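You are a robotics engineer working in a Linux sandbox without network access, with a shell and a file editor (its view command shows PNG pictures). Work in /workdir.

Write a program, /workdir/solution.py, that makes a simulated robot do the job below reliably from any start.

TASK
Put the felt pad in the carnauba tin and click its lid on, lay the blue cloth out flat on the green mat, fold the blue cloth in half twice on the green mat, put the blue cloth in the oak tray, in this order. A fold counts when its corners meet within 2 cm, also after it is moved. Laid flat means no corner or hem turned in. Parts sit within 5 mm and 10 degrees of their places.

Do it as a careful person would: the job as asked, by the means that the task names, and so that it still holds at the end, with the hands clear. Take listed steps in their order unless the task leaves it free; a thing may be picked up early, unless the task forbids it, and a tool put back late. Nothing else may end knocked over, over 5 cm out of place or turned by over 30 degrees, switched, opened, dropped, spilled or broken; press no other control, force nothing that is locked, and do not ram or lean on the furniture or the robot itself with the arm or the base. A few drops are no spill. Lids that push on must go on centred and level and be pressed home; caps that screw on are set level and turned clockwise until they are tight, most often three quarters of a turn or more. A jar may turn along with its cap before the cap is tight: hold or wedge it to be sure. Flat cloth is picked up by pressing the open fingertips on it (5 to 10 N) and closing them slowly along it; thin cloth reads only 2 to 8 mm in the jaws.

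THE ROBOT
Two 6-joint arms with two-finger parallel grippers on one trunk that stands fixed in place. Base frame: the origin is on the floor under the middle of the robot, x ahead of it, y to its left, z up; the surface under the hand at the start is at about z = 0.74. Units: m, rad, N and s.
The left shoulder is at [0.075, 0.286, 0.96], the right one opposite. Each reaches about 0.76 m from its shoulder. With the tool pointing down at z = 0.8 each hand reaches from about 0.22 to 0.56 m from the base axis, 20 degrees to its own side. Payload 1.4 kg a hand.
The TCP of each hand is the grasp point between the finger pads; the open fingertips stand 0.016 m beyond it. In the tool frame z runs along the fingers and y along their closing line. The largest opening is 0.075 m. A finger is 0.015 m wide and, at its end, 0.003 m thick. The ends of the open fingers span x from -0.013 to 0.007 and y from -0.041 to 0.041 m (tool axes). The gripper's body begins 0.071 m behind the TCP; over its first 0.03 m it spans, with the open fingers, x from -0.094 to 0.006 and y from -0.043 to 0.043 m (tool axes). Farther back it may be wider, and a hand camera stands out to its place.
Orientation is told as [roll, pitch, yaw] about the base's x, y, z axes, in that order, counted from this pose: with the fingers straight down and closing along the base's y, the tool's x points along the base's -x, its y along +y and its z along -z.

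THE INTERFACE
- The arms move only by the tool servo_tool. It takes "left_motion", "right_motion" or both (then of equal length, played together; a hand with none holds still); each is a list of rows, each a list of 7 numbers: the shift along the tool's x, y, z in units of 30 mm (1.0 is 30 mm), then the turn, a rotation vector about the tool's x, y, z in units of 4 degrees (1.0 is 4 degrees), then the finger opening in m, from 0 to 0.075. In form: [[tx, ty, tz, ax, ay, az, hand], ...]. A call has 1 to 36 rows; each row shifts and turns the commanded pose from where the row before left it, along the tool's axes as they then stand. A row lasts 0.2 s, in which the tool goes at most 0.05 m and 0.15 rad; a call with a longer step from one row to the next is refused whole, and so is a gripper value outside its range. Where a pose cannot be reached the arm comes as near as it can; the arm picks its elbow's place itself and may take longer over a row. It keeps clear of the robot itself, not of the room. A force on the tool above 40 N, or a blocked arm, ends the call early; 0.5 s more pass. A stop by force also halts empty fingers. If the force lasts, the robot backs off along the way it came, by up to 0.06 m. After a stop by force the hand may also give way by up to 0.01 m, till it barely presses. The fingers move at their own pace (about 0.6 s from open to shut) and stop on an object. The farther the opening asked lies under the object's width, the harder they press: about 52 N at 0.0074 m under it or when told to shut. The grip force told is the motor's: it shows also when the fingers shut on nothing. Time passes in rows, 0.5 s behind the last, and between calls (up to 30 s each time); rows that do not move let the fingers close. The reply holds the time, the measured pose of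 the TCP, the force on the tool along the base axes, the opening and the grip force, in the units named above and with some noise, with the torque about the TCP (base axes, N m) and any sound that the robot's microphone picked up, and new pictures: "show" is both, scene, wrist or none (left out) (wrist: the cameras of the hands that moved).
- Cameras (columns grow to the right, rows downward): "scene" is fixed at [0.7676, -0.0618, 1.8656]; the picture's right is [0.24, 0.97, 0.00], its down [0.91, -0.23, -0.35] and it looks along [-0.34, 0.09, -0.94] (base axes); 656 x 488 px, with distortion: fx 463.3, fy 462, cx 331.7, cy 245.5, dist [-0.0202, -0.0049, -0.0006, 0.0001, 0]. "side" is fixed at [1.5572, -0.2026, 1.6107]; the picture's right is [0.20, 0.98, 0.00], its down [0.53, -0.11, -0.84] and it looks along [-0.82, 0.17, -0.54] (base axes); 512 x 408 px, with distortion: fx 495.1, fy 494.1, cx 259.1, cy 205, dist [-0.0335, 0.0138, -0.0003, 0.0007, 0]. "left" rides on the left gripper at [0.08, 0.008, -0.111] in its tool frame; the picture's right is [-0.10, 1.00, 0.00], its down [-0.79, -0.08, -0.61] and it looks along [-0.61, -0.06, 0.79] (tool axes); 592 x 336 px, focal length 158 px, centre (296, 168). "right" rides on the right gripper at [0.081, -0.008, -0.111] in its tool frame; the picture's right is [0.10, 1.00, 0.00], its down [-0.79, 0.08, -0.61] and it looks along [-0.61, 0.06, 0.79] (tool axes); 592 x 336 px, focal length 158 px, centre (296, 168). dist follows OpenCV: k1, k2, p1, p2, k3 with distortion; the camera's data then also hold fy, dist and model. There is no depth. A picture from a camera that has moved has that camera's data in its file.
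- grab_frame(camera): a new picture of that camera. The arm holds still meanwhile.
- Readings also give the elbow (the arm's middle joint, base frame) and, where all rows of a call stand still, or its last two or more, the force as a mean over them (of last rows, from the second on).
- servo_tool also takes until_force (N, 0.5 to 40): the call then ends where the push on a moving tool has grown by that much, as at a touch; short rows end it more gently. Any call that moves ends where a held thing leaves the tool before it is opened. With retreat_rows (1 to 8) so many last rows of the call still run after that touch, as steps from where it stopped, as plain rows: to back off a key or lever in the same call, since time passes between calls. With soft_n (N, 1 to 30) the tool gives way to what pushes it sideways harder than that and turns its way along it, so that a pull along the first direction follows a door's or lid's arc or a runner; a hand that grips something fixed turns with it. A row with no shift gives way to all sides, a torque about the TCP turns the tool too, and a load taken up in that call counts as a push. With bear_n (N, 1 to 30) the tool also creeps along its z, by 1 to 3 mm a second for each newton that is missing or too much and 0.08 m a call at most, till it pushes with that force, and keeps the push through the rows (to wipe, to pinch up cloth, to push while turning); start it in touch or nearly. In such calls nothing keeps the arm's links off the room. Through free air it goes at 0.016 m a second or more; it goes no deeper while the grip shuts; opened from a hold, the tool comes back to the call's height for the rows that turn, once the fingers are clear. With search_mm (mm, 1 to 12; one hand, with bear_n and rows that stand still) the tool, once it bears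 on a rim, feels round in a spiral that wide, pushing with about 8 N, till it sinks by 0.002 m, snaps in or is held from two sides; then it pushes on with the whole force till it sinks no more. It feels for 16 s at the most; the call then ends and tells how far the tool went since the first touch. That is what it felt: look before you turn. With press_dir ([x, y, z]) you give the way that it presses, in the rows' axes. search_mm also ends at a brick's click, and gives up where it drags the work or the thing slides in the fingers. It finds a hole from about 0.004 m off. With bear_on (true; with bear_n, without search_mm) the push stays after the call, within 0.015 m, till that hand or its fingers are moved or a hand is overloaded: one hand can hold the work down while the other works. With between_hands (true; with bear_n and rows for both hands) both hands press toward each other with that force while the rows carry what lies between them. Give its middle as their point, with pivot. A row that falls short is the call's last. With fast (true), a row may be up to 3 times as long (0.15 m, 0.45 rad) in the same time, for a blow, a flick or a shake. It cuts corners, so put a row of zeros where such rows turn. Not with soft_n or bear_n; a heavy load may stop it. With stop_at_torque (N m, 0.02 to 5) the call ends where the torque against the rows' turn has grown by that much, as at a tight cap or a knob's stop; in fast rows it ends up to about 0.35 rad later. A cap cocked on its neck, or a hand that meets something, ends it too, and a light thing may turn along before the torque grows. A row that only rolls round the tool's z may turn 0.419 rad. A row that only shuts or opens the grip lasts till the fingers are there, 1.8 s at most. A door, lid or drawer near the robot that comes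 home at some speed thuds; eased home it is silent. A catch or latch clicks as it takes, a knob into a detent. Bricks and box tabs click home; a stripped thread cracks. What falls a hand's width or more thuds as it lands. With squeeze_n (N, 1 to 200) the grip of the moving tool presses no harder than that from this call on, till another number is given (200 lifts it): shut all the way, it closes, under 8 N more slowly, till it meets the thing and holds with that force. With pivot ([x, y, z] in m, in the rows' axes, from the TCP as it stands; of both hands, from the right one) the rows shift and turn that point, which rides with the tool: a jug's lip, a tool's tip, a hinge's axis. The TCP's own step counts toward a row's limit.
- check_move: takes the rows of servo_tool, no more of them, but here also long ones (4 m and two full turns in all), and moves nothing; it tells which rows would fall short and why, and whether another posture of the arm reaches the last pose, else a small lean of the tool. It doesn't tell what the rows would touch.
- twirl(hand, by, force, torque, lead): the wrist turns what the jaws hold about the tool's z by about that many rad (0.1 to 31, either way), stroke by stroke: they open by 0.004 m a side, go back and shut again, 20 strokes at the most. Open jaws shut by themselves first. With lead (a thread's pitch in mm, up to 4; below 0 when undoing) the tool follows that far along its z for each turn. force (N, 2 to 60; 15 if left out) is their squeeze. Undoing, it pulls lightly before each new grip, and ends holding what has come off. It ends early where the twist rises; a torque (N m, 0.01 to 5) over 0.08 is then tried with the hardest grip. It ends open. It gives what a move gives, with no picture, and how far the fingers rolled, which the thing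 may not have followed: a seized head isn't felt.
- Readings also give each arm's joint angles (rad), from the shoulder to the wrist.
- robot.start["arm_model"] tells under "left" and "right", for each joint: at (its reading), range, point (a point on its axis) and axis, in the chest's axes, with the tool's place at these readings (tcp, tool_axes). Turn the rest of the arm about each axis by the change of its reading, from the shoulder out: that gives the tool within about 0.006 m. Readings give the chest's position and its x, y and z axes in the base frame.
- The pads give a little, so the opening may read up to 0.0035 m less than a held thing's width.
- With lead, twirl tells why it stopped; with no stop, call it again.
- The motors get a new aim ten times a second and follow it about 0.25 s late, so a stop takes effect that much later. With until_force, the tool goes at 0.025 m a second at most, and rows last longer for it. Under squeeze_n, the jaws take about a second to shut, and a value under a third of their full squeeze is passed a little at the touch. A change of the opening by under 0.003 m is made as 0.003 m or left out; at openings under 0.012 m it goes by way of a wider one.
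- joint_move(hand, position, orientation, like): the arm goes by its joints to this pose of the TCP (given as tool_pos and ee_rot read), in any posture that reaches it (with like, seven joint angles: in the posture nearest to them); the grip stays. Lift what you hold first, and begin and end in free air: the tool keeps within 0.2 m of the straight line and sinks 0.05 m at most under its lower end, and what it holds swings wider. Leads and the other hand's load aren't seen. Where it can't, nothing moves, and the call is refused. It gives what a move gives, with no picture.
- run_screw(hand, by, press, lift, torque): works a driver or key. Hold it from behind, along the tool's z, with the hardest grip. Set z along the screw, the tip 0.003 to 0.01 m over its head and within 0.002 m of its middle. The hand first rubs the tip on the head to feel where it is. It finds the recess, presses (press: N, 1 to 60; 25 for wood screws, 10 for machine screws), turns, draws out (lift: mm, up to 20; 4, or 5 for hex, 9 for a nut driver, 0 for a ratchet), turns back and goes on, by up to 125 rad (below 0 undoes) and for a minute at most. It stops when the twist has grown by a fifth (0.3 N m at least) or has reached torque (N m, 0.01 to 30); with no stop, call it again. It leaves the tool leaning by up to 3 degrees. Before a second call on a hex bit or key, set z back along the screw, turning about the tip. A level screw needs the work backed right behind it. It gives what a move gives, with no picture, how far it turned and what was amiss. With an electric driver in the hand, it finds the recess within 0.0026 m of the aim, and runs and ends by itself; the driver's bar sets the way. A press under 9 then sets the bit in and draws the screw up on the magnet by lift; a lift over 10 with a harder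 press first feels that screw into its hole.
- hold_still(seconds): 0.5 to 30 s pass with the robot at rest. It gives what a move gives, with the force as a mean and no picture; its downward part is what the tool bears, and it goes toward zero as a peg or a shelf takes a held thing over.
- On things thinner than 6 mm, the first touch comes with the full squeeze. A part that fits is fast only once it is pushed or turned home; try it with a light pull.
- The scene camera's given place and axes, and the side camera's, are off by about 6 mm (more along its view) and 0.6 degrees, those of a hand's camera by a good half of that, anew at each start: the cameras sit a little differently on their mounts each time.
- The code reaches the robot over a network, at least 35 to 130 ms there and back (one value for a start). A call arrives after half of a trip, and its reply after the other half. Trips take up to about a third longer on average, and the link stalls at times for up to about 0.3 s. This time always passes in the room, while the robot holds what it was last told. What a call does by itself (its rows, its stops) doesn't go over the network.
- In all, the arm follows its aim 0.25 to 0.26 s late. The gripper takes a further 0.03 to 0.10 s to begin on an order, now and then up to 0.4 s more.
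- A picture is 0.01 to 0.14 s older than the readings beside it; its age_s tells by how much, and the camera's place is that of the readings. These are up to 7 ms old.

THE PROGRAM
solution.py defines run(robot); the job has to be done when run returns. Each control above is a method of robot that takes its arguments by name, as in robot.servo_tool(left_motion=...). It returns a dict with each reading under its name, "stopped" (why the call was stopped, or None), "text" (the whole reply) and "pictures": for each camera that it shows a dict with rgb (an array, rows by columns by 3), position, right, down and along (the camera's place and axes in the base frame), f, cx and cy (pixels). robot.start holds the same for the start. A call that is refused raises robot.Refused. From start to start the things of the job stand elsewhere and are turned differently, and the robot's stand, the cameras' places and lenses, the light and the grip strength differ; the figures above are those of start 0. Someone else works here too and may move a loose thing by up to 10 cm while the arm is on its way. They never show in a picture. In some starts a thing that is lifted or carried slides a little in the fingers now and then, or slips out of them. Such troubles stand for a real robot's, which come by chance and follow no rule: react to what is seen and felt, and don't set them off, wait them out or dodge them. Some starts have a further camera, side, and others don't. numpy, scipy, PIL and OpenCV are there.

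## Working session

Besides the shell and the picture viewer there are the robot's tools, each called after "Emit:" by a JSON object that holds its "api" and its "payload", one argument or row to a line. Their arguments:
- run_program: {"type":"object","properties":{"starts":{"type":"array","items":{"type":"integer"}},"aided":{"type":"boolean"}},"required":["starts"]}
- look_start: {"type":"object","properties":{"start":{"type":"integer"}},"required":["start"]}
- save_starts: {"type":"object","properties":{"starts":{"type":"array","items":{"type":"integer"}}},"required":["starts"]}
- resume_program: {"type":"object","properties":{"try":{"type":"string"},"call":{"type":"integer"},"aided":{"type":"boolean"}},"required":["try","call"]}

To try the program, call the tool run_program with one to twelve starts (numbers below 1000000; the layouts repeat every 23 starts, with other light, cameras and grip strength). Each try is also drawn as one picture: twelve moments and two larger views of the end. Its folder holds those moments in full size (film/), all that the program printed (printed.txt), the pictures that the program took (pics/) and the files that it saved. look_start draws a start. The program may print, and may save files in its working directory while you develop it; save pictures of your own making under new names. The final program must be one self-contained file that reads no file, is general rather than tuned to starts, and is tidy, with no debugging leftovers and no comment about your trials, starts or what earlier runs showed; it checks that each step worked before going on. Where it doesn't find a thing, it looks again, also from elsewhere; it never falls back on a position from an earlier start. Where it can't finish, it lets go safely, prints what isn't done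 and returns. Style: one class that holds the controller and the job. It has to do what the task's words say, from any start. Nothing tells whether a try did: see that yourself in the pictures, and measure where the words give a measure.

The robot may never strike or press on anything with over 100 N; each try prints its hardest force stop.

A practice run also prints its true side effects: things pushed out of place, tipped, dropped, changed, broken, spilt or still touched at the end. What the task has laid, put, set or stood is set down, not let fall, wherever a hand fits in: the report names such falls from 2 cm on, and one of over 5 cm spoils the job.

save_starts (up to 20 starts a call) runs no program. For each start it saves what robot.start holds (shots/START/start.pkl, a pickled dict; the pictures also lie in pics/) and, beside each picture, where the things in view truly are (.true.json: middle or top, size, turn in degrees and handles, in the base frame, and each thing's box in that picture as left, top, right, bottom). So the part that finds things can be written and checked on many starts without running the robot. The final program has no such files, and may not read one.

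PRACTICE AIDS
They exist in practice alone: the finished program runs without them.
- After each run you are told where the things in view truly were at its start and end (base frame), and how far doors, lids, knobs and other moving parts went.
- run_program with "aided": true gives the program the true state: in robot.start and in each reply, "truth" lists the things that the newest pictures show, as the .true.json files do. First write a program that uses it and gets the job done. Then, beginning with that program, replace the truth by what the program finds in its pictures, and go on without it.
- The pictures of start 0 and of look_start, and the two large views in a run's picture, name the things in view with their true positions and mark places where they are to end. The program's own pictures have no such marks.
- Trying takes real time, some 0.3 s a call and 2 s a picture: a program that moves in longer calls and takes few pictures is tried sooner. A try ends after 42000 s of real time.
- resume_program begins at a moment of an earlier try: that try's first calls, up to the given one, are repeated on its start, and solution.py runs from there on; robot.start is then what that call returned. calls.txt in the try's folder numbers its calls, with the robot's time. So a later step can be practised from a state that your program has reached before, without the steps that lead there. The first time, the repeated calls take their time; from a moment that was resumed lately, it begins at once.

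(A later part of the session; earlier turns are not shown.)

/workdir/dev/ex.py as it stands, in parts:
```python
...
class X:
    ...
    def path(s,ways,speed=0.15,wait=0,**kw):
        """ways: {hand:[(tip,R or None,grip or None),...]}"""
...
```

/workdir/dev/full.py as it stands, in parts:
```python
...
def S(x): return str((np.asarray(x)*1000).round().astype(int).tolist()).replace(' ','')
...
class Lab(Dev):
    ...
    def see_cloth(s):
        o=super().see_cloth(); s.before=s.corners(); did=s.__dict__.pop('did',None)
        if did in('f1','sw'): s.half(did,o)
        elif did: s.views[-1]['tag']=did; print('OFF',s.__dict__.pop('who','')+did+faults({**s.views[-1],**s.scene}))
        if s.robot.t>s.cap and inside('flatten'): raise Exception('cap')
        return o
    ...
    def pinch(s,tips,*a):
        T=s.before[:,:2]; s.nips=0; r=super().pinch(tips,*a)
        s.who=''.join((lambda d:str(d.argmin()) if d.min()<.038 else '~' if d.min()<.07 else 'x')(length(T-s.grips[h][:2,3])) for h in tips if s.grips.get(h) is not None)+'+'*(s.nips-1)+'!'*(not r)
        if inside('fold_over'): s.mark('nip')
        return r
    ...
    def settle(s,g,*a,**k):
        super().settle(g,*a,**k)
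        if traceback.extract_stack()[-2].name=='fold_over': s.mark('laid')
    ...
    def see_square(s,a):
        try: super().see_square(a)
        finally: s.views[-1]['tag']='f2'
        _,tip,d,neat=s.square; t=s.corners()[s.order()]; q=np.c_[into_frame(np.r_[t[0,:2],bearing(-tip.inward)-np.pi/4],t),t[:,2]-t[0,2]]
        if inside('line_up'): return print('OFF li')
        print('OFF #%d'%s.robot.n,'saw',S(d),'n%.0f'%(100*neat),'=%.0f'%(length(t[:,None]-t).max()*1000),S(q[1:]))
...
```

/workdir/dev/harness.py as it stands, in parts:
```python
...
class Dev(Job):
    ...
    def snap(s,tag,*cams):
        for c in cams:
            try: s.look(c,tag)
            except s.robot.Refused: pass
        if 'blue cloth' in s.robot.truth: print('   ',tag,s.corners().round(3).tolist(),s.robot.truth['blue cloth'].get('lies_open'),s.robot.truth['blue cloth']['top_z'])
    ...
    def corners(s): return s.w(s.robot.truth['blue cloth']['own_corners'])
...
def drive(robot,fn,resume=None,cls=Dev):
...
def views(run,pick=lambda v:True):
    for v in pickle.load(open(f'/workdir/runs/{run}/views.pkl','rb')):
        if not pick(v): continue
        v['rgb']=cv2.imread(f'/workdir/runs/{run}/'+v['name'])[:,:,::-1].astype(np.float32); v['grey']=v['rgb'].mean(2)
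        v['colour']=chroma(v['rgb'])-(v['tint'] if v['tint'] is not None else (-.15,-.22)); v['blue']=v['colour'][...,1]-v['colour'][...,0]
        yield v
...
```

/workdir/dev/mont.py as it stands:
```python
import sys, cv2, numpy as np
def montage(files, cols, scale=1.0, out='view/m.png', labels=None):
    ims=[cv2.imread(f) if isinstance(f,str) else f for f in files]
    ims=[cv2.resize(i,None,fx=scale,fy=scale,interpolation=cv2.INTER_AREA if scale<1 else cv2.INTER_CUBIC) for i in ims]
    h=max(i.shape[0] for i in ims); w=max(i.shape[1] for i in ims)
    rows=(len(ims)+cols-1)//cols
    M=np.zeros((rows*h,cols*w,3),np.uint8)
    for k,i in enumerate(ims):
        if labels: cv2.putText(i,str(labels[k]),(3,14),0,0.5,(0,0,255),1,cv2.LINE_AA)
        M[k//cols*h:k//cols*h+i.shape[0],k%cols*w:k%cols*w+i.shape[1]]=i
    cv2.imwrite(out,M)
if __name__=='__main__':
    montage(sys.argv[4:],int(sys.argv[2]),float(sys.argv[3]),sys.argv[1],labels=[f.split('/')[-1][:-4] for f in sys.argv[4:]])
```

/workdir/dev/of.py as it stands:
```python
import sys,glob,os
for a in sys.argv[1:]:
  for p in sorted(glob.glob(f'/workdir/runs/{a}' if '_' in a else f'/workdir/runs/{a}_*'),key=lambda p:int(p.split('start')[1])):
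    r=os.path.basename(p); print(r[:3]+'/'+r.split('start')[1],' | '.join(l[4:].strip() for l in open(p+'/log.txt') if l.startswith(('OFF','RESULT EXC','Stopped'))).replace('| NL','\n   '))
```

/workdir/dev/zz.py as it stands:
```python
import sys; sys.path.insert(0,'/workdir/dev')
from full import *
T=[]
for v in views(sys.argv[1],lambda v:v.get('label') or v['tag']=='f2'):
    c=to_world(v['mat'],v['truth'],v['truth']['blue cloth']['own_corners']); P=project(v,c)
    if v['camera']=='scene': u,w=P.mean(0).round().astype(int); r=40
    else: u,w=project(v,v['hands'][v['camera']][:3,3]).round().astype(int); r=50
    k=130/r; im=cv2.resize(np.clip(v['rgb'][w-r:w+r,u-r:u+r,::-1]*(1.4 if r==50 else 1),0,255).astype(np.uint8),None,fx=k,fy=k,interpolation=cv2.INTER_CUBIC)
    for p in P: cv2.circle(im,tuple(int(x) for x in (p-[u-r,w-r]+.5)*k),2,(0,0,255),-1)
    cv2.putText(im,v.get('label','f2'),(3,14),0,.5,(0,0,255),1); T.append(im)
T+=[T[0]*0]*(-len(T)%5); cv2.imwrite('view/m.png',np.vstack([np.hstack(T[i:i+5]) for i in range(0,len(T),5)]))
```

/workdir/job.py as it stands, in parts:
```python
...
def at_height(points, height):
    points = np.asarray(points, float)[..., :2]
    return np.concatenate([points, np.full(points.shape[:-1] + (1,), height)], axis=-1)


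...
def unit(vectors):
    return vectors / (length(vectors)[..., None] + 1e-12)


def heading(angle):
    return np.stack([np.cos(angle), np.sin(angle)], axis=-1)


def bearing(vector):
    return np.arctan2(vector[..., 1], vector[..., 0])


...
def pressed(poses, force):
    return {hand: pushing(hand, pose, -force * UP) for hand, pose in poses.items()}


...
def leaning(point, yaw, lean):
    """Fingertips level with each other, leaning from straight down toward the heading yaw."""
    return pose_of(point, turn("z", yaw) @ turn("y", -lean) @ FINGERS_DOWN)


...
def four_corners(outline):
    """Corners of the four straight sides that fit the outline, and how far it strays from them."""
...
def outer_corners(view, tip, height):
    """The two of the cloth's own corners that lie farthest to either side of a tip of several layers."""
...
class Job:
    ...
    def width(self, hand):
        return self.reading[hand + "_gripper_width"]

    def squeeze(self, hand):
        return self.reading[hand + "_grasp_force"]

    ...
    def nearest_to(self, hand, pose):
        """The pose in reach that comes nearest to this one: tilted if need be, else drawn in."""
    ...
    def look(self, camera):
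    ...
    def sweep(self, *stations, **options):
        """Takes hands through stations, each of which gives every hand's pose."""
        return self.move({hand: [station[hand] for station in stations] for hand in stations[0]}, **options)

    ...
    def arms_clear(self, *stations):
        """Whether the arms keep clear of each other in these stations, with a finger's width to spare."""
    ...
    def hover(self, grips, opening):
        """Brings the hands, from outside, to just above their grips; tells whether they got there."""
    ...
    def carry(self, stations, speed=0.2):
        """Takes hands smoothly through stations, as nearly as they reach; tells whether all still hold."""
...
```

Emit:
{"api": "run_program", "payload": {
  "starts": [0,2,4,8,9,10,13,14,16,17,19,21],
  "aided": true
}}

```text
start 0: the program ran to its end; ended at 737 s after 380 calls; force stops 0; side effects: none; picture: runs/167_start0/film.png
truly, at the start (base frame, m): felt pad middle [0.379, -0.412, 0.757], turned 95.0 degrees; carnauba tin lid middle [0.506, -0.334, 0.765], turned 5.0 degrees; blue cloth middle [0.497, 0.381, 0.759], its own corners [[0.464, 0.439, 0.741], [0.408, 0.352, 0.753], [0.602, 0.358, 0.741], [0.563, 0.501, 0.741]], 25% lying open; green mat top [0.47, 0.02, 0.74], turned -90.0 degrees; oak tray top [0.355, -0.394, 0.748], turned 95.0 degrees; oak tray middle [0.397, -0.39, 0.756], turned 95.0 degrees; carnauba wax tin middle [0.515, -0.429, 0.769], turned 95.0 degrees
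truly, at the end (base frame, m): felt pad middle [0.516, -0.43, 0.777], turned 100.0 degrees; carnauba tin lid middle [0.517, -0.429, 0.787], turned -6.0 degrees; blue cloth middle [0.444, -0.247, 0.76], its own corners [[0.455, -0.317, 0.773], [0.433, -0.337, 0.749], [0.42, -0.35, 0.749], [0.421, -0.353, 0.756]], 24% lying open; green mat top [0.47, 0.02, 0.74], turned -90.0 degrees; oak tray top [0.355, -0.394, 0.748], turned 95.0 degrees; oak tray middle [0.397, -0.39, 0.756], turned 95.0 degrees; carnauba wax tin middle [0.517, -0.429, 0.769], turned 96.0 degrees
 real 2123 cpu 12

start 2: the program ran to its end; ended at 801 s after 430 calls; force stops 0; side effects: none; picture: runs/167_start2/film.png
truly, at the start (base frame, m): felt pad middle [0.4, -0.487, 0.757], turned -152.0 degrees; carnauba tin lid middle [0.28, -0.398, 0.765], turned 118.0 degrees; blue cloth middle [0.446, 0.201, 0.76], its own corners [[0.408, 0.254, 0.741], [0.347, 0.184, 0.757], [0.532, 0.161, 0.741], [0.526, 0.308, 0.741]], 24% lying open; green mat top [0.42, -0.18, 0.74], turned -90.0 degrees; oak tray top [0.392, -0.515, 0.748], turned -152.0 degrees; carnauba wax tin middle [0.364, -0.354, 0.769], turned -152.0 degrees; oak tray middle [0.373, -0.478, 0.756], turned -152.0 degrees
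truly, at the end (base frame, m): felt pad middle [0.36, -0.415, 0.777], turned -133.0 degrees; carnauba tin lid middle [0.36, -0.415, 0.787], turned 134.0 degrees; blue cloth middle [0.451, -0.002, 0.742], its own corners [[0.31, 0.165, 0.744], [0.619, 0.149, 0.758], [0.587, -0.17, 0.746], [0.278, -0.146, 0.752]], 93% lying open; green mat top [0.42, -0.18, 0.74], turned -90.0 degrees; oak tray top [0.391, -0.576, 0.748], turned -151.0 degrees; oak tray middle [0.371, -0.539, 0.756], turned -151.0 degrees; carnauba wax tin middle [0.36, -0.415, 0.769], turned -152.0 degrees
EXC Exception('cap') real 2280 cpu 12

start 4: the program ran to its end; ended at 904 s after 494 calls; force stops 0; side effects: none; picture: runs/167_start4/film.png
truly, at the start (base frame, m): felt pad middle [0.512, -0.299, 0.757], turned 146.0 degrees; carnauba tin lid middle [0.533, -0.151, 0.765], turned 56.0 degrees; blue cloth middle [0.575, 0.292, 0.76], its own corners [[0.563, 0.361, 0.741], [0.483, 0.311, 0.752], [0.651, 0.264, 0.742], [0.685, 0.324, 0.741]], 22% lying open; green mat top [0.52, -0.03, 0.74], turned -90.0 degrees; oak tray top [0.484, -0.306, 0.748], turned 146.0 degrees; oak tray middle [0.507, -0.271, 0.756], turned 146.0 degrees
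truly, at the end (base frame, m): felt pad middle [0.61, -0.329, 0.777], turned 158.0 degrees; carnauba tin lid middle [0.608, -0.33, 0.787], turned 49.0 degrees; blue cloth middle [0.434, -0.416, 0.758], its own corners [[0.499, -0.269, 0.764], [0.491, -0.267, 0.759], [0.504, -0.57, 0.752], [0.487, -0.563, 0.758]], 38% lying open; green mat top [0.52, -0.03, 0.74], turned -90.0 degrees; oak tray top [0.481, -0.435, 0.748], turned 148.0 degrees; oak tray middle [0.504, -0.399, 0.756], turned 148.0 degrees; carnauba wax tin middle [0.608, -0.33, 0.769], turned 148.0 degrees
 real 2586 cpu 14

start 8: the program ran to its end; ended at 630 s after 345 calls; force stops 0; side effects: none; picture: runs/167_start8/film.png
truly, at the start (base frame, m): felt pad middle [0.447, -0.412, 0.757], turned -5.0 degrees; carnauba tin lid middle [0.499, -0.552, 0.765], turned -95.0 degrees; blue cloth middle [0.511, 0.252, 0.758], its own corners [[0.465, 0.295, 0.741], [0.431, 0.206, 0.763], [0.603, 0.267, 0.741], [0.583, 0.37, 0.741]], 25% lying open; green mat top [0.47, -0.03, 0.74], turned -90.0 degrees; oak tray top [0.469, -0.392, 0.748], turned -5.0 degrees; carnauba wax tin middle [0.405, -0.543, 0.769], turned -5.0 degrees; oak tray middle [0.465, -0.434, 0.756], turned -5.0 degrees
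truly, at the end (base frame, m): felt pad middle [0.496, -0.542, 0.777], turned -22.0 degrees; carnauba tin lid middle [0.493, -0.543, 0.787], turned -71.0 degrees; blue cloth middle [0.525, -0.358, 0.757], its own corners [[0.507, -0.284, 0.741], [0.505, -0.272, 0.754], [0.64, -0.493, 0.754], [0.633, -0.457, 0.764]], 39% lying open; green mat top [0.47, -0.03, 0.74], turned -90.0 degrees; oak tray top [0.552, -0.39, 0.748], turned -4.0 degrees; oak tray middle [0.55, -0.432, 0.756], turned -4.0 degrees; carnauba wax tin middle [0.493, -0.543, 0.769], turned 0.0 degrees
 real 2044 cpu 10

start 9: the program ran to its end; ended at 806 s after 422 calls; force stops 0; side effects: none; picture: runs/167_start9/film.png
truly, at the start (base frame, m): felt pad middle [0.369, -0.44, 0.757], turned 124.0 degrees; carnauba tin lid middle [0.442, -0.311, 0.765], turned 34.0 degrees; blue cloth middle [0.417, 0.241, 0.757], its own corners [[0.367, 0.282, 0.741], [0.336, 0.194, 0.741], [0.512, 0.245, 0.741], [0.515, 0.334, 0.741]], 27% lying open; green mat top [0.42, -0.13, 0.74], turned -90.0 degrees; oak tray top [0.339, -0.436, 0.748], turned 124.0 degrees; oak tray middle [0.374, -0.412, 0.756], turned 124.0 degrees; carnauba wax tin middle [0.496, -0.389, 0.769], turned 124.0 degrees
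truly, at the end (base frame, m): felt pad middle [0.494, -0.458, 0.777], turned 142.0 degrees; carnauba tin lid middle [0.494, -0.457, 0.787], turned 26.0 degrees; blue cloth middle [0.396, 0.179, 0.755], its own corners [[0.361, 0.124, 0.751], [0.439, 0.337, 0.768], [0.462, 0.212, 0.741], [0.289, 0.049, 0.75]], 35% lying open; green mat top [0.42, -0.13, 0.74], turned -90.0 degrees; oak tray top [0.338, -0.511, 0.748], turned 127.0 degrees; oak tray middle [0.372, -0.486, 0.756], turned 127.0 degrees; carnauba wax tin middle [0.494, -0.457, 0.769], turned 128.0 degrees
EXC Exception('cap') real 2569 cpu 12

start 10: the program ran to its end; ended at 718 s after 367 calls; force stops 0; side effects: none; picture: runs/167_start10/film.png
truly, at the start (base frame, m): felt pad middle [0.414, -0.396, 0.757], turned 37.0 degrees; carnauba tin lid middle [0.546, -0.465, 0.765], turned -53.0 degrees; blue cloth middle [0.516, 0.184, 0.759], its own corners [[0.48, 0.238, 0.741], [0.416, 0.174, 0.743], [0.593, 0.182, 0.741], [0.618, 0.275, 0.741]], 23% lying open; green mat top [0.47, -0.13, 0.74], turned -90.0 degrees; oak tray top [0.417, -0.366, 0.748], turned 37.0 degrees; carnauba wax tin middle [0.47, -0.521, 0.769], turned 37.0 degrees; oak tray middle [0.442, -0.4, 0.756], turned 37.0 degrees
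truly, at the end (base frame, m): felt pad middle [0.472, -0.521, 0.777], turned 8.0 degrees; carnauba tin lid middle [0.471, -0.523, 0.787], turned -63.0 degrees; blue cloth middle [0.412, -0.402, 0.755], its own corners [[0.397, -0.511, 0.764], [0.432, -0.486, 0.749], [0.457, -0.38, 0.764], [0.376, -0.489, 0.762]], 24% lying open; green mat top [0.47, -0.13, 0.74], turned -90.0 degrees; oak tray top [0.417, -0.367, 0.748], turned 36.0 degrees; carnauba wax tin middle [0.471, -0.523, 0.769], turned 36.0 degrees; oak tray middle [0.442, -0.401, 0.756], turned 36.0 degrees
 real 2139 cpu 13

start 13: the program ran to its end; ended at 806 s after 428 calls; force stops 0; side effects: none; picture: runs/167_start13/film.png
truly, at the start (base frame, m): felt pad middle [0.328, -0.411, 0.757], turned -20.0 degrees; carnauba tin lid middle [0.343, -0.559, 0.765], turned -110.0 degrees; blue cloth middle [0.406, 0.218, 0.76], its own corners [[0.371, 0.271, 0.741], [0.316, 0.19, 0.751], [0.481, 0.223, 0.741], [0.467, 0.327, 0.741]], 22% lying open; green mat top [0.42, -0.13, 0.74], turned -90.0 degrees; oak tray top [0.354, -0.397, 0.748], turned -20.0 degrees; oak tray middle [0.34, -0.436, 0.756], turned -20.0 degrees; carnauba wax tin middle [0.254, -0.526, 0.769], turned -20.0 degrees
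truly, at the end (base frame, m): felt pad middle [0.385, -0.584, 0.777], turned -45.0 degrees; carnauba tin lid middle [0.385, -0.583, 0.787], turned -88.0 degrees; blue cloth middle [0.434, -0.094, 0.742], its own corners [[0.584, 0.068, 0.741], [0.601, -0.252, 0.741], [0.285, -0.256, 0.741], [0.268, 0.056, 0.758]], 93% lying open; green mat top [0.42, -0.13, 0.74], turned -90.0 degrees; oak tray top [0.483, -0.452, 0.748], turned -19.0 degrees; carnauba wax tin middle [0.385, -0.583, 0.769], turned -19.0 degrees; oak tray middle [0.469, -0.491, 0.756], turned -19.0 degrees
EXC Exception('cap') real 2193 cpu 13

start 14: the program ran to its end; ended at 526 s after 310 calls; force stops 0; side effects: none; picture: runs/167_start14/film.png
truly, at the start (base frame, m): felt pad middle [0.479, -0.42, 0.757], turned 168.0 degrees; carnauba tin lid middle [0.444, -0.275, 0.765], turned 78.0 degrees; blue cloth middle [0.562, 0.357, 0.758], its own corners [[0.541, 0.427, 0.741], [0.474, 0.355, 0.743], [0.642, 0.36, 0.741], [0.65, 0.439, 0.741]], 23% lying open; green mat top [0.52, 0.02, 0.74], turned -90.0 degrees; oak tray top [0.455, -0.437, 0.748], turned 168.0 degrees; oak tray middle [0.464, -0.396, 0.756], turned 168.0 degrees; carnauba wax tin middle [0.537, -0.296, 0.769], turned 168.0 degrees
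truly, at the end (base frame, m): felt pad middle [0.551, -0.303, 0.777], turned -175.0 degrees; carnauba tin lid middle [0.55, -0.304, 0.787], turned 45.0 degrees; blue cloth middle [0.462, -0.456, 0.757], its own corners [[0.546, -0.53, 0.749], [0.548, -0.442, 0.753], [0.521, -0.551, 0.749], [0.545, -0.526, 0.752]], 25% lying open; green mat top [0.52, 0.02, 0.74], turned -90.0 degrees; oak tray top [0.465, -0.444, 0.748], turned 166.0 degrees; oak tray middle [0.475, -0.403, 0.756], turned 166.0 degrees
 real 1678 cpu 10

start 16: the program ran to its end; ended at 724 s after 368 calls; force stops 0; side effects: none; picture: runs/167_start16/film.png
truly, at the start (base frame, m): felt pad middle [0.563, -0.334, 0.757], turned -63.0 degrees; carnauba tin lid middle [0.472, -0.453, 0.765], turned -153.0 degrees; blue cloth middle [0.628, 0.244, 0.757], its own corners [[0.571, 0.268, 0.741], [0.553, 0.182, 0.758], [0.742, 0.267, 0.741], [0.665, 0.367, 0.741]], 27% lying open; green mat top [0.57, -0.13, 0.74], turned -90.0 degrees; oak tray top [0.591, -0.342, 0.748], turned -63.0 degrees; carnauba wax tin middle [0.43, -0.368, 0.769], turned -63.0 degrees; oak tray middle [0.554, -0.361, 0.756], turned -63.0 degrees
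truly, at the end (base frame, m): felt pad middle [0.431, -0.373, 0.777], turned -72.0 degrees; carnauba tin lid middle [0.43, -0.372, 0.787], turned -158.0 degrees; blue cloth middle [0.61, -0.165, 0.759], its own corners [[0.636, -0.145, 0.741], [0.616, -0.311, 0.749], [0.639, -0.156, 0.748], [0.62, -0.163, 0.741]], 21% lying open; green mat top [0.57, -0.13, 0.74], turned -90.0 degrees; oak tray top [0.591, -0.347, 0.748], turned -64.0 degrees; carnauba wax tin middle [0.43, -0.372, 0.769], turned -65.0 degrees
 real 2161 cpu 17

start 17: the program ran to its end; ended at 805 s after 452 calls; force stops 0; side effects: none; picture: runs/167_start17/film.png
truly, at the start (base frame, m): felt pad middle [0.519, -0.381, 0.757], turned 158.0 degrees; carnauba tin lid middle [0.508, -0.233, 0.765], turned 68.0 degrees; blue cloth middle [0.437, 0.286, 0.759], its own corners [[0.415, 0.345, 0.741], [0.347, 0.279, 0.747], [0.501, 0.28, 0.741], [0.501, 0.408, 0.741]], 22% lying open; green mat top [0.47, -0.08, 0.74], turned -90.0 degrees; oak tray top [0.492, -0.394, 0.748], turned 158.0 degrees; oak tray middle [0.508, -0.355, 0.756], turned 158.0 degrees
truly, at the end (base frame, m): felt pad middle [0.592, -0.348, 0.777], turned 176.0 degrees; carnauba tin lid middle [0.592, -0.348, 0.787], turned 39.0 degrees; blue cloth middle [0.51, 0.012, 0.742], its own corners [[0.354, 0.179, 0.746], [0.677, 0.166, 0.741], [0.665, -0.156, 0.749], [0.341, -0.146, 0.744]], 99% lying open; green mat top [0.47, -0.08, 0.74], turned -90.0 degrees; oak tray top [0.489, -0.474, 0.748], turned 159.0 degrees; oak tray middle [0.504, -0.435, 0.756], turned 159.0 degrees
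EXC Exception('cap') real 2272 cpu 14

start 19: the program ran to its end; ended at 709 s after 397 calls; force stops 0; side effects: none; picture: runs/167_start19/film.png
truly, at the start (base frame, m): felt pad middle [0.569, -0.421, 0.757], turned -125.0 degrees; carnauba tin lid middle [0.422, -0.398, 0.765], turned 145.0 degrees; blue cloth middle [0.524, 0.27, 0.759], its own corners [[0.464, 0.305, 0.741], [0.443, 0.212, 0.759], [0.613, 0.292, 0.741], [0.567, 0.392, 0.741]], 26% lying open; green mat top [0.52, -0.13, 0.74], turned -90.0 degrees; oak tray top [0.575, -0.45, 0.748], turned -125.0 degrees; carnauba wax tin middle [0.476, -0.32, 0.769], turned -125.0 degrees; oak tray middle [0.541, -0.426, 0.756], turned -125.0 degrees
truly, at the end (base frame, m): felt pad middle [0.484, -0.322, 0.777], turned -118.0 degrees; carnauba tin lid middle [0.482, -0.323, 0.787], turned 157.0 degrees; blue cloth middle [0.596, -0.454, 0.753], its own corners [[0.592, -0.572, 0.753], [0.592, -0.549, 0.77], [0.573, -0.554, 0.749], [0.593, -0.569, 0.75]], 26% lying open; green mat top [0.52, -0.13, 0.74], turned -90.0 degrees; oak tray top [0.578, -0.456, 0.748], turned -126.0 degrees; carnauba wax tin middle [0.482, -0.323, 0.769], turned -128.0 degrees; oak tray middle [0.544, -0.431, 0.756], turned -126.0 degrees
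 real 2123 cpu 13

start 21: the program ran to its end; ended at 496 s after 291 calls; force stops 0; side effects: none; picture: runs/167_start21/film.png
truly, at the start (base frame, m): felt pad middle [0.504, -0.333, 0.757], turned -21.0 degrees; carnauba tin lid middle [0.517, -0.482, 0.765], turned -111.0 degrees; blue cloth middle [0.523, 0.199, 0.757], its own corners [[0.497, 0.255, 0.741], [0.431, 0.195, 0.761], [0.625, 0.15, 0.743], [0.619, 0.284, 0.741]], 26% lying open; green mat top [0.52, -0.08, 0.74], turned -90.0 degrees; oak tray top [0.531, -0.32, 0.748], turned -21.0 degrees; carnauba wax tin middle [0.428, -0.448, 0.769], turned -21.0 degrees; oak tray middle [0.516, -0.359, 0.756], turned -21.0 degrees
truly, at the end (base frame, m): felt pad middle [0.432, -0.527, 0.777], turned -39.0 degrees; carnauba tin lid middle [0.43, -0.527, 0.787], turned -54.0 degrees; blue cloth middle [0.485, -0.357, 0.759], its own corners [[0.483, -0.256, 0.741], [0.475, -0.254, 0.741], [0.572, -0.505, 0.749], [0.581, -0.506, 0.749]], 38% lying open; green mat top [0.52, -0.08, 0.74], turned -90.0 degrees; oak tray top [0.532, -0.399, 0.748], turned -21.0 degrees; oak tray middle [0.517, -0.438, 0.756], turned -21.0 degrees; carnauba wax tin middle [0.43, -0.527, 0.769], turned -21.0 degrees
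 real 1496 cpu 10
```

```bash
cd /workdir; python dev/of.py 167
```

```text
167/0 t88 [0,0,18] | 3+H33% | ~1+a42% | 21a21(../17o.) | S9(../..) | S6(../..) | S6(../..) | 30a8(../..) | S5(../..) | S3(../..) 
    #208 t364 z[5,4,6,5] | f1 #231 [[1,-3,7],[1,-3,5]] m4 | sw #238  m5 | nip [[2,17,0],[2,14,-6]] | laid [[55,7],[55,9]] w6.1/9 w6.0/8 | #276 saw 9 n92 =19 [[2,2,3],[11,1,6],[11,-4,15]] | li | li | li | w8.4 | #320 saw 6 n91 =19 [[3,5,3],[15,4,4],[12,3,14]] | STOW #320 | li | li | li | li | li | li | li | w7.9 | #377 saw 22 n60 =54 [[29,4,-24],[48,7,-24],[48,10,-17]] | ped: the corner of the folded cloth could not be taken. Not done: cloth flat, folded twice and in the tray.
167/2 t83 [0,0,18] | xH30% | ~0a47% | 30a10(.16u/..) | S8(.27u/..) | S9(.26u/..) | 21+U25(53o44o/.31o) | 30a8(../.17o) | S10(../.17o) | S10(../.16o) | 21U24(.39u/.38o) | S27(.32u/17o38o) | 3H42% | 3x+?a51% | 32a64% | 1H38% | 1~a54% | 03a11(../..) | S9(../..) | S7(../..) | S10(../..) | LT EXC Exception('cap')
167/4 t91 [0,0,18] | xH37% | ~xa53% | 3~+a41(69o./57o21o) | 21a27(../64o.) | S25(../67u.) | S27(../46u.) | 30a39(40u./49u24o) | 2H40% | 21a22(.26o/.55o) | S23(17u25o/.59o) | S19(../.51u) | 21U32(.23o/20o28o) | 30a10(../27o.) | S8(../17o.) | S5(../17o.) | S5(../16o.) 
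    #357 t653 z[5,18,1,9] | f1 #380 [[0,-1,10],[-13,11,20]] m8 | sw #387  m4 | nip [[3,3,21],[1,3,4]] | laid [[62,18],[49,6]] w3.8/18 w3.4/14 | #426 saw 16 n83 =25 [[-8,-10,16],[-4,-11,7],[-10,-15,17]] | li | li | li | w5.0 | #461 saw 32 n93 =33 [[-4,-9,14],[-3,-13,4],[5,-27,19]] | STOW #461 | w5.9 | ped: the cloth is not folded square. Not done: cloth flat, folded twice and in the tray. | ped: the oak tray was not found. Not done: tray back in its place, hands clear.
167/8 t89 [0,0,18] | 3H36% | ~1+a48% | 32?a44% | x1a33(../19o26o) | 30a13(../..) | S9(../..) | S4(../..) 
    #204 t356 z[3,11,6,5] | f1 #226 [[0,-4,11],[0,3,10]] m6 | sw #233  m4 | nip [[2,18,2],[2,14,-5]] | laid [[59,20],[56,19]] w4.2/60 w4.2/21 | #272 saw 25 n56 =75 [[-2,-1,10],[-60,5,26],[-74,-13,6]] | li | li | w5.9 | #313 saw 37 n48 =43 [[0,2,3],[22,-11,18],[-21,-9,24]] | STOW #313 | li | w4.2 | ped: the cloth is not folded square. Not done: cloth flat, folded twice and in the tray. | ped: the oak tray was not found. Not done: tray back in its place, hands clear.
167/9 t86 [0,0,18] | 3H31% | 30a38% | 31a42% | 30a64% | 1H40% | 3H38% | 31a48% | 21+a45(62o./.25o) | 3H42% | 30a69% | 1H36% | 1~a66% | 23a32(58o27o/31u.) | 1H41% | 13a44% | 03a44% | 1H35% | LT EXC Exception('cap')
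167/10 t91 [0,0,18] | 3H36% | 32a59(../77u.) | 21a8(../16o.) | S10(../..) | S6(../..) 
    #165 t262 z[13,1,2,1] | f1 #187 [[-11,15,3],[-6,-10,7]] m12 | sw #194  m11 | nip [[-11,13,-19],[4,22,1]] | laid [[55,36],[65,30]] w12.2/33 w12.2/37 | #231 saw 16 n41 =151 [[11,-5,7],[-119,-84,4],[-13,-13,24]] | li | li | li | li | li | li | li | w4.1 | #291 saw 34 n48 =155 [[7,-4,14],[-123,-88,9],[6,-35,8]] | STOW #291 | li | li | li | li | li | li | li | w4.1 | #350 saw 38 n42 =144 [[42,0,15],[-81,-74,15],[46,-30,13]] | DONE t692
167/13 t80 [0,0,18] | 3+H42% | ~1a48% | ~0a66% | 10a54(61u55u/..) | 23+a16(.23u/.22u) | S15(../..) | S16(17u./..) | 10+a25(.40u/.18u) | 3H42% | 3~a63% | 01a11(../..) | S13(../..) | S6(../..) | S9(../..) | 32a7(../..) | S7(../..) | S4(../..) | 01a12(.19o/.17u) | S11(../..) | S6(../..) | S8(../..) | 32a14(.20o/..) | S9(../..) | LT EXC Exception('cap')
167/14 t86 [0,0,18] | xH28% | ~0a48% | 23+a49(../.45o) | 10a5(../..) | S3(../..) 
    #181 t292 z[4,14,1,6] | f1 #204 [[-30,9,2],[-1,12,11]] m8 | sw #211  m10 | nip [[-9,-3,-14],[-17,29,-16]] | laid [[59,15],[48,14]] w3.7/13 w9.2/8 | #251 saw 68 n77 =97 [[-10,-2,7],[15,-34,-1],[-75,0,12]] | li | li | w3.7 | #280 saw 56 n70 =92 [[-9,-5,4],[18,-30,-3],[-68,-1,7]] | STOW #280 | w5.2 | #296 saw 73 n57 =113 [[-5,1,3],[18,-27,0],[-88,12,4]] | DONE t508
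167/16 t87 [0,0,18] | ~H27% | xxa52% | 10a8(../..) | S4(../..) | 23a5(../..) | S5(../..) | S4(../..) 
    #181 t307 z[6,1,5,1] | f1 #205 [[-1,-5,6],[2,-1,3]] m3 | sw #218  m3 | nip [[2,10,1],[2,6,-5]] | laid [[60,11],[61,14]] w4.2/25 w3.8/21 | #266 saw 15 n76 =26 [[1,3,2],[26,1,5],[15,-6,14]] | li | li | li | li | li | li | li | w3.8 | #325 saw 7 n89 =28 [[2,5,0],[27,8,1],[17,10,10]] | STOW #325 | li | w9.0 | ped: the cloth is not folded square. Not done: cloth flat, folded twice and in the tray.
167/17 t88 [0,0,18] | 3+H39% | 3xa62(53o./83u.) | 21a30(33o./..) | 30a17(48u./16o.) | S23(47u./.38u) | S12(41o./..) | S17(45u./..) | S17(44u./..) | 30U66% | 1H28% | 12a31% | x?H34% | 10a59% | 13a43% | 03a24(.48o/37u.) | S19(.41o/..) | S25(17o53o/..) | 12U12(../.21o) | S8(../..) | S4(../..) | LT EXC Exception('cap')
167/19 t87 [0,0,18] | 3+H36% | 32a42% | 1H35% | 1~a49% | 03+a14(../..) | S11(../..) | S7(../..) | S7(../..) | 12a14(.17o/.18o) | S3(../..) 
    #251 t428 z[7,8,4,5] | f1 #272 [[4,2,8],[16,4,3]] m7 | sw #279  m6 | nip [[0,18,3],[0,15,-6]] | laid [[56,-1],[54,16]] w3.6/14 w3.6/14 | #317 saw 24 n77 =36 [[-3,18,2],[-2,13,14],[-28,15,17]] | li | li | li | li | w5.8 | #369 saw 11 n64 =36 [[-6,21,0],[-4,19,2],[-26,0,23]] | STOW #369 | w7.9 | #384 saw 7 n67 =29 [[-6,24,1],[-2,26,3],[-17,9,21]] | DONE t690
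167/21 t83 [0,0,18] | ~H34% | 20a53% | 30a11(../20u.) | S9(../..) | S7(../..) | S6(../..) 
    #168 t273 z[10,1,1,3] | f1 #192 [[-2,-3,2],[0,3,2]] m5 | sw #199  m5 | nip [[-3,17,-1],[-1,19,-6]] | laid [[45,19],[42,18]] w11.6/29 w3.8/14 | #240 saw 35 n89 =24 [[-1,1,1],[17,-9,12],[3,-5,11]] | li | li | w3.9 | #269 saw 22 n91 =20 [[1,1,1],[17,-9,6],[5,-1,10]] | STOW #269 | w9.2 | ped: the cloth is not folded square. Not done: cloth flat, folded twice and in the tray. | ped: the oak tray was not found. Not done: tray back in its place, hands clear.
```

```bash
cd /workdir && cat dev/gv.py; python dev/gv.py 'f1|sw|f2' 9 200 167_start{21,8,4}
```

```text
# rows of wrist crops + scene close-ups: gv.py regex cols size runs...
import sys; sys.path.insert(0,'/workdir/dev')
from harness import *
from mont import montage
def close(v,S,reach=None):
    c=to_world(v['mat'],v['truth'],v['truth']['blue cloth']['own_corners']) if 'blue cloth' in v['truth'] else []; o=cloth_outline(v,v['mat'])
    if o is None: o=rectangle(v['mat'],.6)
    m=(o.min(0)+o.max(0))/2; r=reach or np.ptp(o,axis=0).max()/2+.02
    im=top(v,m,r,2*r/(S-1))[:S,:S].copy()
    for p in c: cv2.circle(im,tuple(int(x) for x in ((p[:2]-m+r)/(2*r)*S)[::-1]),2,(0,0,255),-1)
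    return im
def cell(v,S): return close(v,S) if v['camera']=='scene' else cv2.resize(v['rgb'][60:220,216:376,::-1].astype(np.uint8),(S,S),interpolation=cv2.INTER_CUBIC)
if __name__=='__main__':
    S=int(sys.argv[3]); L=[(cell(v,S),f"{r[:3]}/{r.split('start')[1]}:{v['n']}") for r in sys.argv[4:] for v in views(r,lambda v:re.fullmatch(sys.argv[1],v['tag']))]
    montage([x[0] for x in L],int(sys.argv[2]),1,labels=[x[1] for x in L])
```

View /workdir/view/m.png

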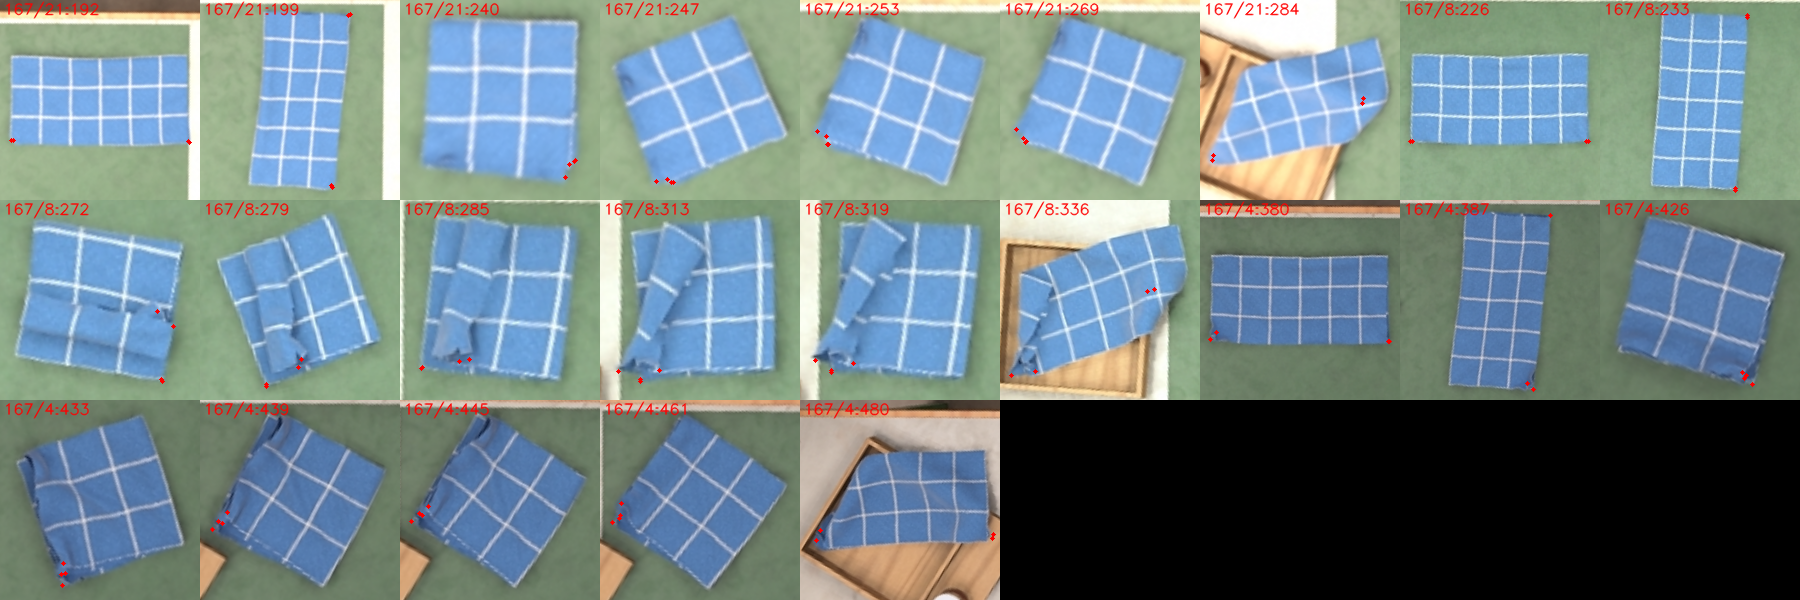

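```bash
cd /workdir && cp -r src src_old_167 && cat > dev/cf.py <<'E'
from full import *
class C(Once):
    inset,op,lean=0.022,0.058,0.55
    def fold_over(self, corners):
        self.half0=self.before
        inset,op,lean=self.inset,self.op,self.lean
        def tips_at(left, right):
            return {hand: Tip(place, np.pi / 2, heading(bearing(left - right) - np.pi / 2 - side * np.pi / 4))
                    for (hand, side), place in zip(SIDE.items(), (left, right))}
        def close_up(tips):
            return tips_at(*(outer_corners(self.look(hand), tip, TABLE + 0.004).mean(axis=0) for hand, tip in tips.items()))
        def station(tips, back, height):
            along = unit(tips["left"].inward + tips["right"].inward)
            return {hand: self.nearest_to(hand, leaning(at_height(tip.place + inset * tip.inward + back * along, TABLE + height),
                                                        bearing(tip.inward), lean)) for hand, tip in tips.items()}
        tips = tips_at(*corners[[3, 0]])
        x, y = max(0.27, self.mat[0] - 0.23) + 0.13, corners[:, 1].mean()
        ends = tips_at(*np.array([[x, y + CLOTH / 4], [x, y - CLOTH / 4]]))
        way = [station(ends, *step) for step in ((-0.06, 0.2), (-0.1, 0.335), (-0.145, 0.32), (0.035, 0.268), (0.135, 0.195), (0.185, 0.1), (0.12, 0.075))]
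        assert self.arms_clear(station(tips, 0, 0.08), station(tips, 0, 0), *way, station(ends, 0, 0.01))
        self.hover(station(tips, 0, 0), op)
        assert self.pinch(close_up(tips), inset, op, lean)
        self.carry(way[:3], 0.16); self.mark('hang'); self.snap('ar','side')
        self.carry(way[3:], 0.14); self.mark('half'); self.snap('ar','side')
        ends = close_up(ends)
        self.carry([station(ends, 0.05, 0.04)], 0.1)
        ends = close_up(ends)
        self.carry([station(ends, 0.0, 0.018)], 0.1)
        self.settle(station(ends, 0, 0.012), 0.002, 2)
        self.sweep(dict.fromkeys(SIDE), opening=0.045, rows=3)
        self.sweep(station(ends, 0, 0.05)); self.mark('open')
        self.sweep(station(ends, 0.0, 0.04), opening=0.008, rows=3)
        self.sweep(station(ends, -0.004, 0.006), pressed(station(ends, -0.004, 0.006), 3), rows=2, speed=0.06)
        self.sweep(station(ends, 0, 0.05)); self.mark('pat')
    def mark(s,tag):
        s.look('left','ar'); s.views[-1]['label']=tag; t=s.corners()[s.order()]-s.tip('left')
        print('OFF',tag,S(t),*(['w%.1f/%.0f'%(s.width(h)*1000,s.squeeze(h)) for h in SIDE]))
    def order(s): a=s.half0; o=np.lexsort((a[:,2],a[:,0]>a[:,0].mean())); return o[[3,2,0,1]]
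def exp(j):
    o=j.see_cloth(); j.fold_over(four_corners(o)[0]); j.see_square(3*np.pi/4)
E
cat > solution.py <<'E'
import sys; sys.path.insert(0,'/workdir/dev')
from cf import *
def run(robot): drive(robot,exp,resume=('157_start5',132),cls=C)
E
```

```text
(no output)
```

Emit:
{"api": "resume_program", "payload": {
  "try": "157_start5",
  "call": 132,
  "aided": true
}}

```text
start 5: the program ran to its end; ended at 314 s after 48 calls; force stops 0; side effects: none; picture: runs/168_start5/film.png
truly, at the start (base frame, m): felt pad middle [0.456, -0.479, 0.757], turned -21.0 degrees; carnauba tin lid middle [0.469, -0.628, 0.765], turned -111.0 degrees; blue cloth middle [0.556, 0.204, 0.76], its own corners [[0.527, 0.264, 0.741], [0.475, 0.183, 0.753], [0.625, 0.195, 0.741], [0.6, 0.32, 0.741]], 22% lying open; green mat top [0.52, -0.13, 0.74], turned -90.0 degrees; oak tray top [0.483, -0.466, 0.748], turned -21.0 degrees; carnauba wax tin middle [0.38, -0.594, 0.769], turned -21.0 degrees; oak tray middle [0.468, -0.505, 0.756], turned -21.0 degrees
truly, at the end (base frame, m): felt pad middle [0.497, -0.477, 0.757], turned -21.0 degrees; carnauba tin lid middle [0.51, -0.626, 0.765], turned -111.0 degrees; blue cloth middle [0.471, -0.055, 0.747], its own corners [[0.365, -0.02, 0.741], [0.352, -0.036, 0.747], [0.38, -0.022, 0.749], [0.383, -0.02, 0.75]], 28% lying open; green mat top [0.52, -0.13, 0.74], turned -90.0 degrees; oak tray top [0.524, -0.464, 0.748], turned -21.0 degrees; carnauba wax tin middle [0.421, -0.592, 0.769], turned -21.0 degrees; oak tray middle [0.509, -0.503, 0.756], turned -21.0 degrees
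 real 145 cpu 1
```

```bash
cd /workdir && python dev/of.py 168 | tr '|' '\n'; python dev/zz.py 168_start5
```

```text
168/5 nip [[311,-16,-11],[310,-17,-17],[-8,8,-7],[-6,6,-4]] w2.0/48 w2.8/9 
 hang [[14,-29,-315],[-11,-42,-316],[-9,10,-6],[-8,8,-3]] w1.7/48 w2.8/8 
 half [[-156,-29,-69],[-174,-42,-64],[-9,9,-5],[-8,7,-2]] w1.7/47 w2.8/9 
 laid [[-29,3,-11],[-42,-14,-6],[-11,2,-5],[-10,1,-2]] w1.7/46 w2.8/8 
 open [[-27,-9,-42],[-40,-25,-36],[-10,-8,-30],[-9,-10,-29]] w44.5/0 w44.5/0 
 pat [[-29,-1,-44],[-42,-17,-38],[-14,-3,-36],[-11,-1,-35]] w8.1/0 w7.6/0 
 #179 saw 39 n63 =35 [[-7,19,6],[-9,-12,8],[-9,-16,9]]
```

```bash
cd /workdir && ls runs/168_start5/v; python - <<'E'
import cv2,glob,numpy as np
a=cv2.imread('view/m.png'); S=[cv2.imread(f) for f in sorted(glob.glob('runs/168_start5/v/*side*'))]
print(a.shape,len(S))
for i,s in enumerate(S): a[260:520,260*(i+1):260*(i+2)]=cv2.resize(s[60:300,140:380],(260,260))
cv2.imwrite('view/m.png',a)
E
```

```text
133_scene_see_cloth.png
139_left_<genexpr>.png
140_right_<genexpr>.png
153_left_ar.png
155_left_ar.png
156_side_ar.png
158_left_ar.png
159_side_ar.png
160_left_<genexpr>.png
161_right_<genexpr>.png
165_left_<genexpr>.png
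166_right_<genexpr>.png
170_left_ar.png
173_left_ar.png
177_left_ar.png
179_scene_see_cloth.png
(520, 1300, 3) 2
```

View /workdir/view/m.png

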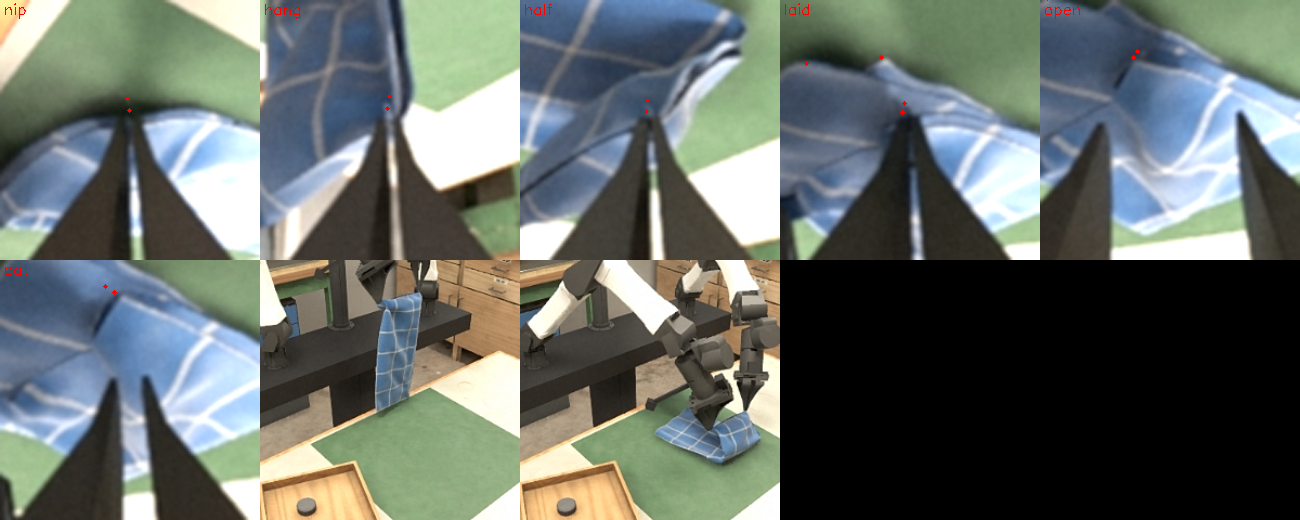

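```bash
cd /workdir && ls runs | awk -F_ '{c[$1]=c[$1]" "substr($2,6)} END{for(k in c) print k":"c[k]}' | sort | sed -n '99,160p' | tr '\n' ';'; echo; python dev/of.py 125 126 127 128 129 130 131 132 133 134 135 136 137 138 139 140 2>/dev/null | cut -c1-260
```

```text
101: 107;102: 102;103: 104;104: 11;105: 5;106: 102;107: 102;108: 102;109: 102;110: 11;111: 11;112: 5;113: 5;114: 104;115: 104;116: 102;117: 104;118: 107;119: 102;120: 107;121: 102;122: 107;123: 5;124: 5;125: 11;126: 11;127: 11;128: 102;129: 102;130: 11;131: 5;132: 102;133: 5;134: 5;135: 5;136: 5;137: 11;138: 102;139: 102;140: 5;141: 11;142: 5;143: 11;144: 102;145: 5;146: 102;147: 200;148: 102;149: 5;150: 102;151: 5;152: 11;153: 200;154: 200;155: 200;156: 200;157: 0 1 11 12 16 2 20 21 3 5 6 7;158: 16;159: 5;160: 5;161: 5;162: 5;
125/11 r [3,3,9,8] | mv [29,35,32,39] | nip [131,125,138,127] | hang [179,143,181,120] w9.7 g24 w4.0 g21 | #222 se saw 65 =63 [38,61,2]
126/11 in [28,29,25,27] | out [6,6,-1,1] | mv [27,30,23,27] | nip [133,130,145,136] | hang [142,140,149,126] w4.2 g24 w4.0 g26 | #224 se saw 27 =28 [12,25,8]
127/11 #225 tw saw 28 =28 [12,25,8] 
    | gath =33 [18,3,29] w4.0 g21 | pull =34 [18,4,30] w4.0 g22 | wig =34 [18,3,29] w4.0 g22 | open =30 [11,13,25] w50.0 g0 | #249 te saw 11 =24 [10,13,20] 
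    | gath =29 [13,3,28] w4.9 g28 | pull =29 [13,2,29] w4.9 g28 | wig =29 [12,2,29] w4.9 g27 | open =28 [11,3,28] w49.8 g0 | #273 te saw 11 =22 [9,8,21]
128/102 #268 tw saw 35 =32 [5,30,12] 
    | gath =26 [10,24,15] w3.3 g11 | pull =26 [11,24,15] w3.3 g11 | wig =29 [10,28,15] w3.3 g11 | open =36 [6,34,17] w50.2 g0 | #293 te saw 37 =35 [5,34,17] 
    | gath =23 [4,17,22] w4.0 g22 | pull =25 [4,17,25] w4.0 g21 | wig =28 [5,17,27] w4.0 g21 | open =28 [5,26,23] w50.0 g0 | #319 te saw 34 =28 [4,26,23]
129/102 nip [142,134,145,140] | hang [162,142,159,147] w3.3 g9 w4.3 g16 | laid [151,131,148,143] | #264 va saw 24 =29 [11,24,16]
130/11 nip [136,136,144,139] | hang [143,144,155,133] w3.6 g14 w4.0 g19 | laid [137,132,153,143] | #220 va saw 36 =32 [7,32,10]
131/5 nip [144,135,148,140] | hang [160,143,161,144] w3.4 g10 w3.9 g21 | laid [152,137,156,144] | #244 va saw 32 =30 [6,27,10]
132/102 #265 tw saw 24 =29 [11,24,16] 
    | lean 0.04 tilt -0.15 | press =30 [12,24,16] w75.0 g0 | gath =23 [11,17,21] w3.7 g16 | wig =31 [15,27,23] w3.7 g15 | open =33 [10,31,24] w69.6 g0 | iron =28 [9,24,15] w5.3 g0 | #294 de saw 24 =28 [7,25,15] 
    | lean 0.03 tilt -0.12 | press =28 [8,24,15] w75.0 g0 | gath =29 [11,6,29] w4.5 g50 | wig =30 [10,8,30] w4.4 g49 | open =31 [12,25,21] w70.4 g0 | iron =29 [11,27,13] w6.0 g0 | #323 de saw 36 =31 [10,25,17]
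133/5 #245 tw saw 25 =30 [6,27,10] 
    | lean 0.03 tilt -0.12 | press =29 [7,26,9] w75.0 g0 | gath =37 [6,35,23] w2.8 g11 | wig =40 [15,35,26] w2.8 g11 | open =50 [6,49,21] w69.7 g0 | iron =52 [6,51,12] w5.6 g0 | #273 de saw 44 =51 [4,49,12] 
    | lean 0.05 tilt -0.15 | press =50 [4,48,12] w74.8 g0 | gath =21 [5,19,11] w4.5 g11 | wig =25 [6,24,12] w4.2 g11 | open =36 [3,36,15] w70.3 g0 | iron =48 [4,48,14] w6.7 g0 | #301 de saw 48 =48 [4,47,14]
134/5 30 [21,22,21,22] g1 | 18 [25,28,23,24] g0 | 12 [24,28,23,25] g6 | 8 [25,29,21,24] g0 | 5 [25,32,22,25] g23 | 2 [25,32,22,25] g4 | free [25,32,22,25] g5 | nip [141,132,139,138] | hang [153,140,143,138] w4.5 g5 w3.9 g20 | laid [155,139,143,141] | #255 va s
135/5 in [26,27,22,24] g0 | out [6,7,1,4] g0 | 18 [35,36,24,26] g2 | 8 [36,38,25,28] g11 | 5 [36,38,25,28] g11 | 2 [36,38,26,28] g11 | free [36,39,25,28] g7 | nip [128,123,136,137] | hang [148,137,149,140] w7.8 g0 w3.4 g19 | laid [147,133,147,142] | #257 va sa
136/5 in [27,30,22,24] g6.4 | nip [142,136,141,141] | hang [226,229,210,157] w13.7 g0 w3.9 g27 | laid [171,182,162,157] | LT EXC RuntimeError('the cloth is not folded square')
137/11 in [26,26,28,27] g0.3 | nip [134,134,144,139] | hang [180,167,187,173] w15.0 g0 w4.0 g20 | laid [169,140,182,170] | #219 va saw 29 =48 [22,43,13]
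138/102 in [29,25,22,25] g1.9 | nip [137,134,138,135] | hang [144,141,155,143] w13.7 g2 w3.7 g16 | laid [128,107,151,141] | #263 va saw 58 =58 [27,53,10]
139/102 #265 se saw 25 =29 [11,24,16] 
    | lean 0.36 | shut =33 [13,9,30] | up =171 [77,8,154] w7.8 g1 | down =38 [2,8,38] | open =30 [7,12,28] | #287 hi saw 10 =25 [16,19,12] 
    | lean 0.52 | shut =29 [22,5,19] | up =197 [82,11,185] w7.3 g6 | down =71 [64,21,27] | open =62 [62,17,6] | #309 hi saw 8 =65 [63,27,0]
140/5 #245 se saw 31 =30 [6,27,10] 
    | lean 0.36 | shut =24 [13,4,20] | up =24 [13,4,20] w5.6 g8 | down =23 [12,4,21] | open =21 [10,13,19] | #270 hi saw 25 =19 [8,18,7] 
    | lean 0.48 | shut =20 [13,6,16] | up =19 [13,6,16] w7.0 g4 | down =20 [12,5,17] | open =22 [10,14,19] | #291 hi saw 24 =21 [6,21,6]
```

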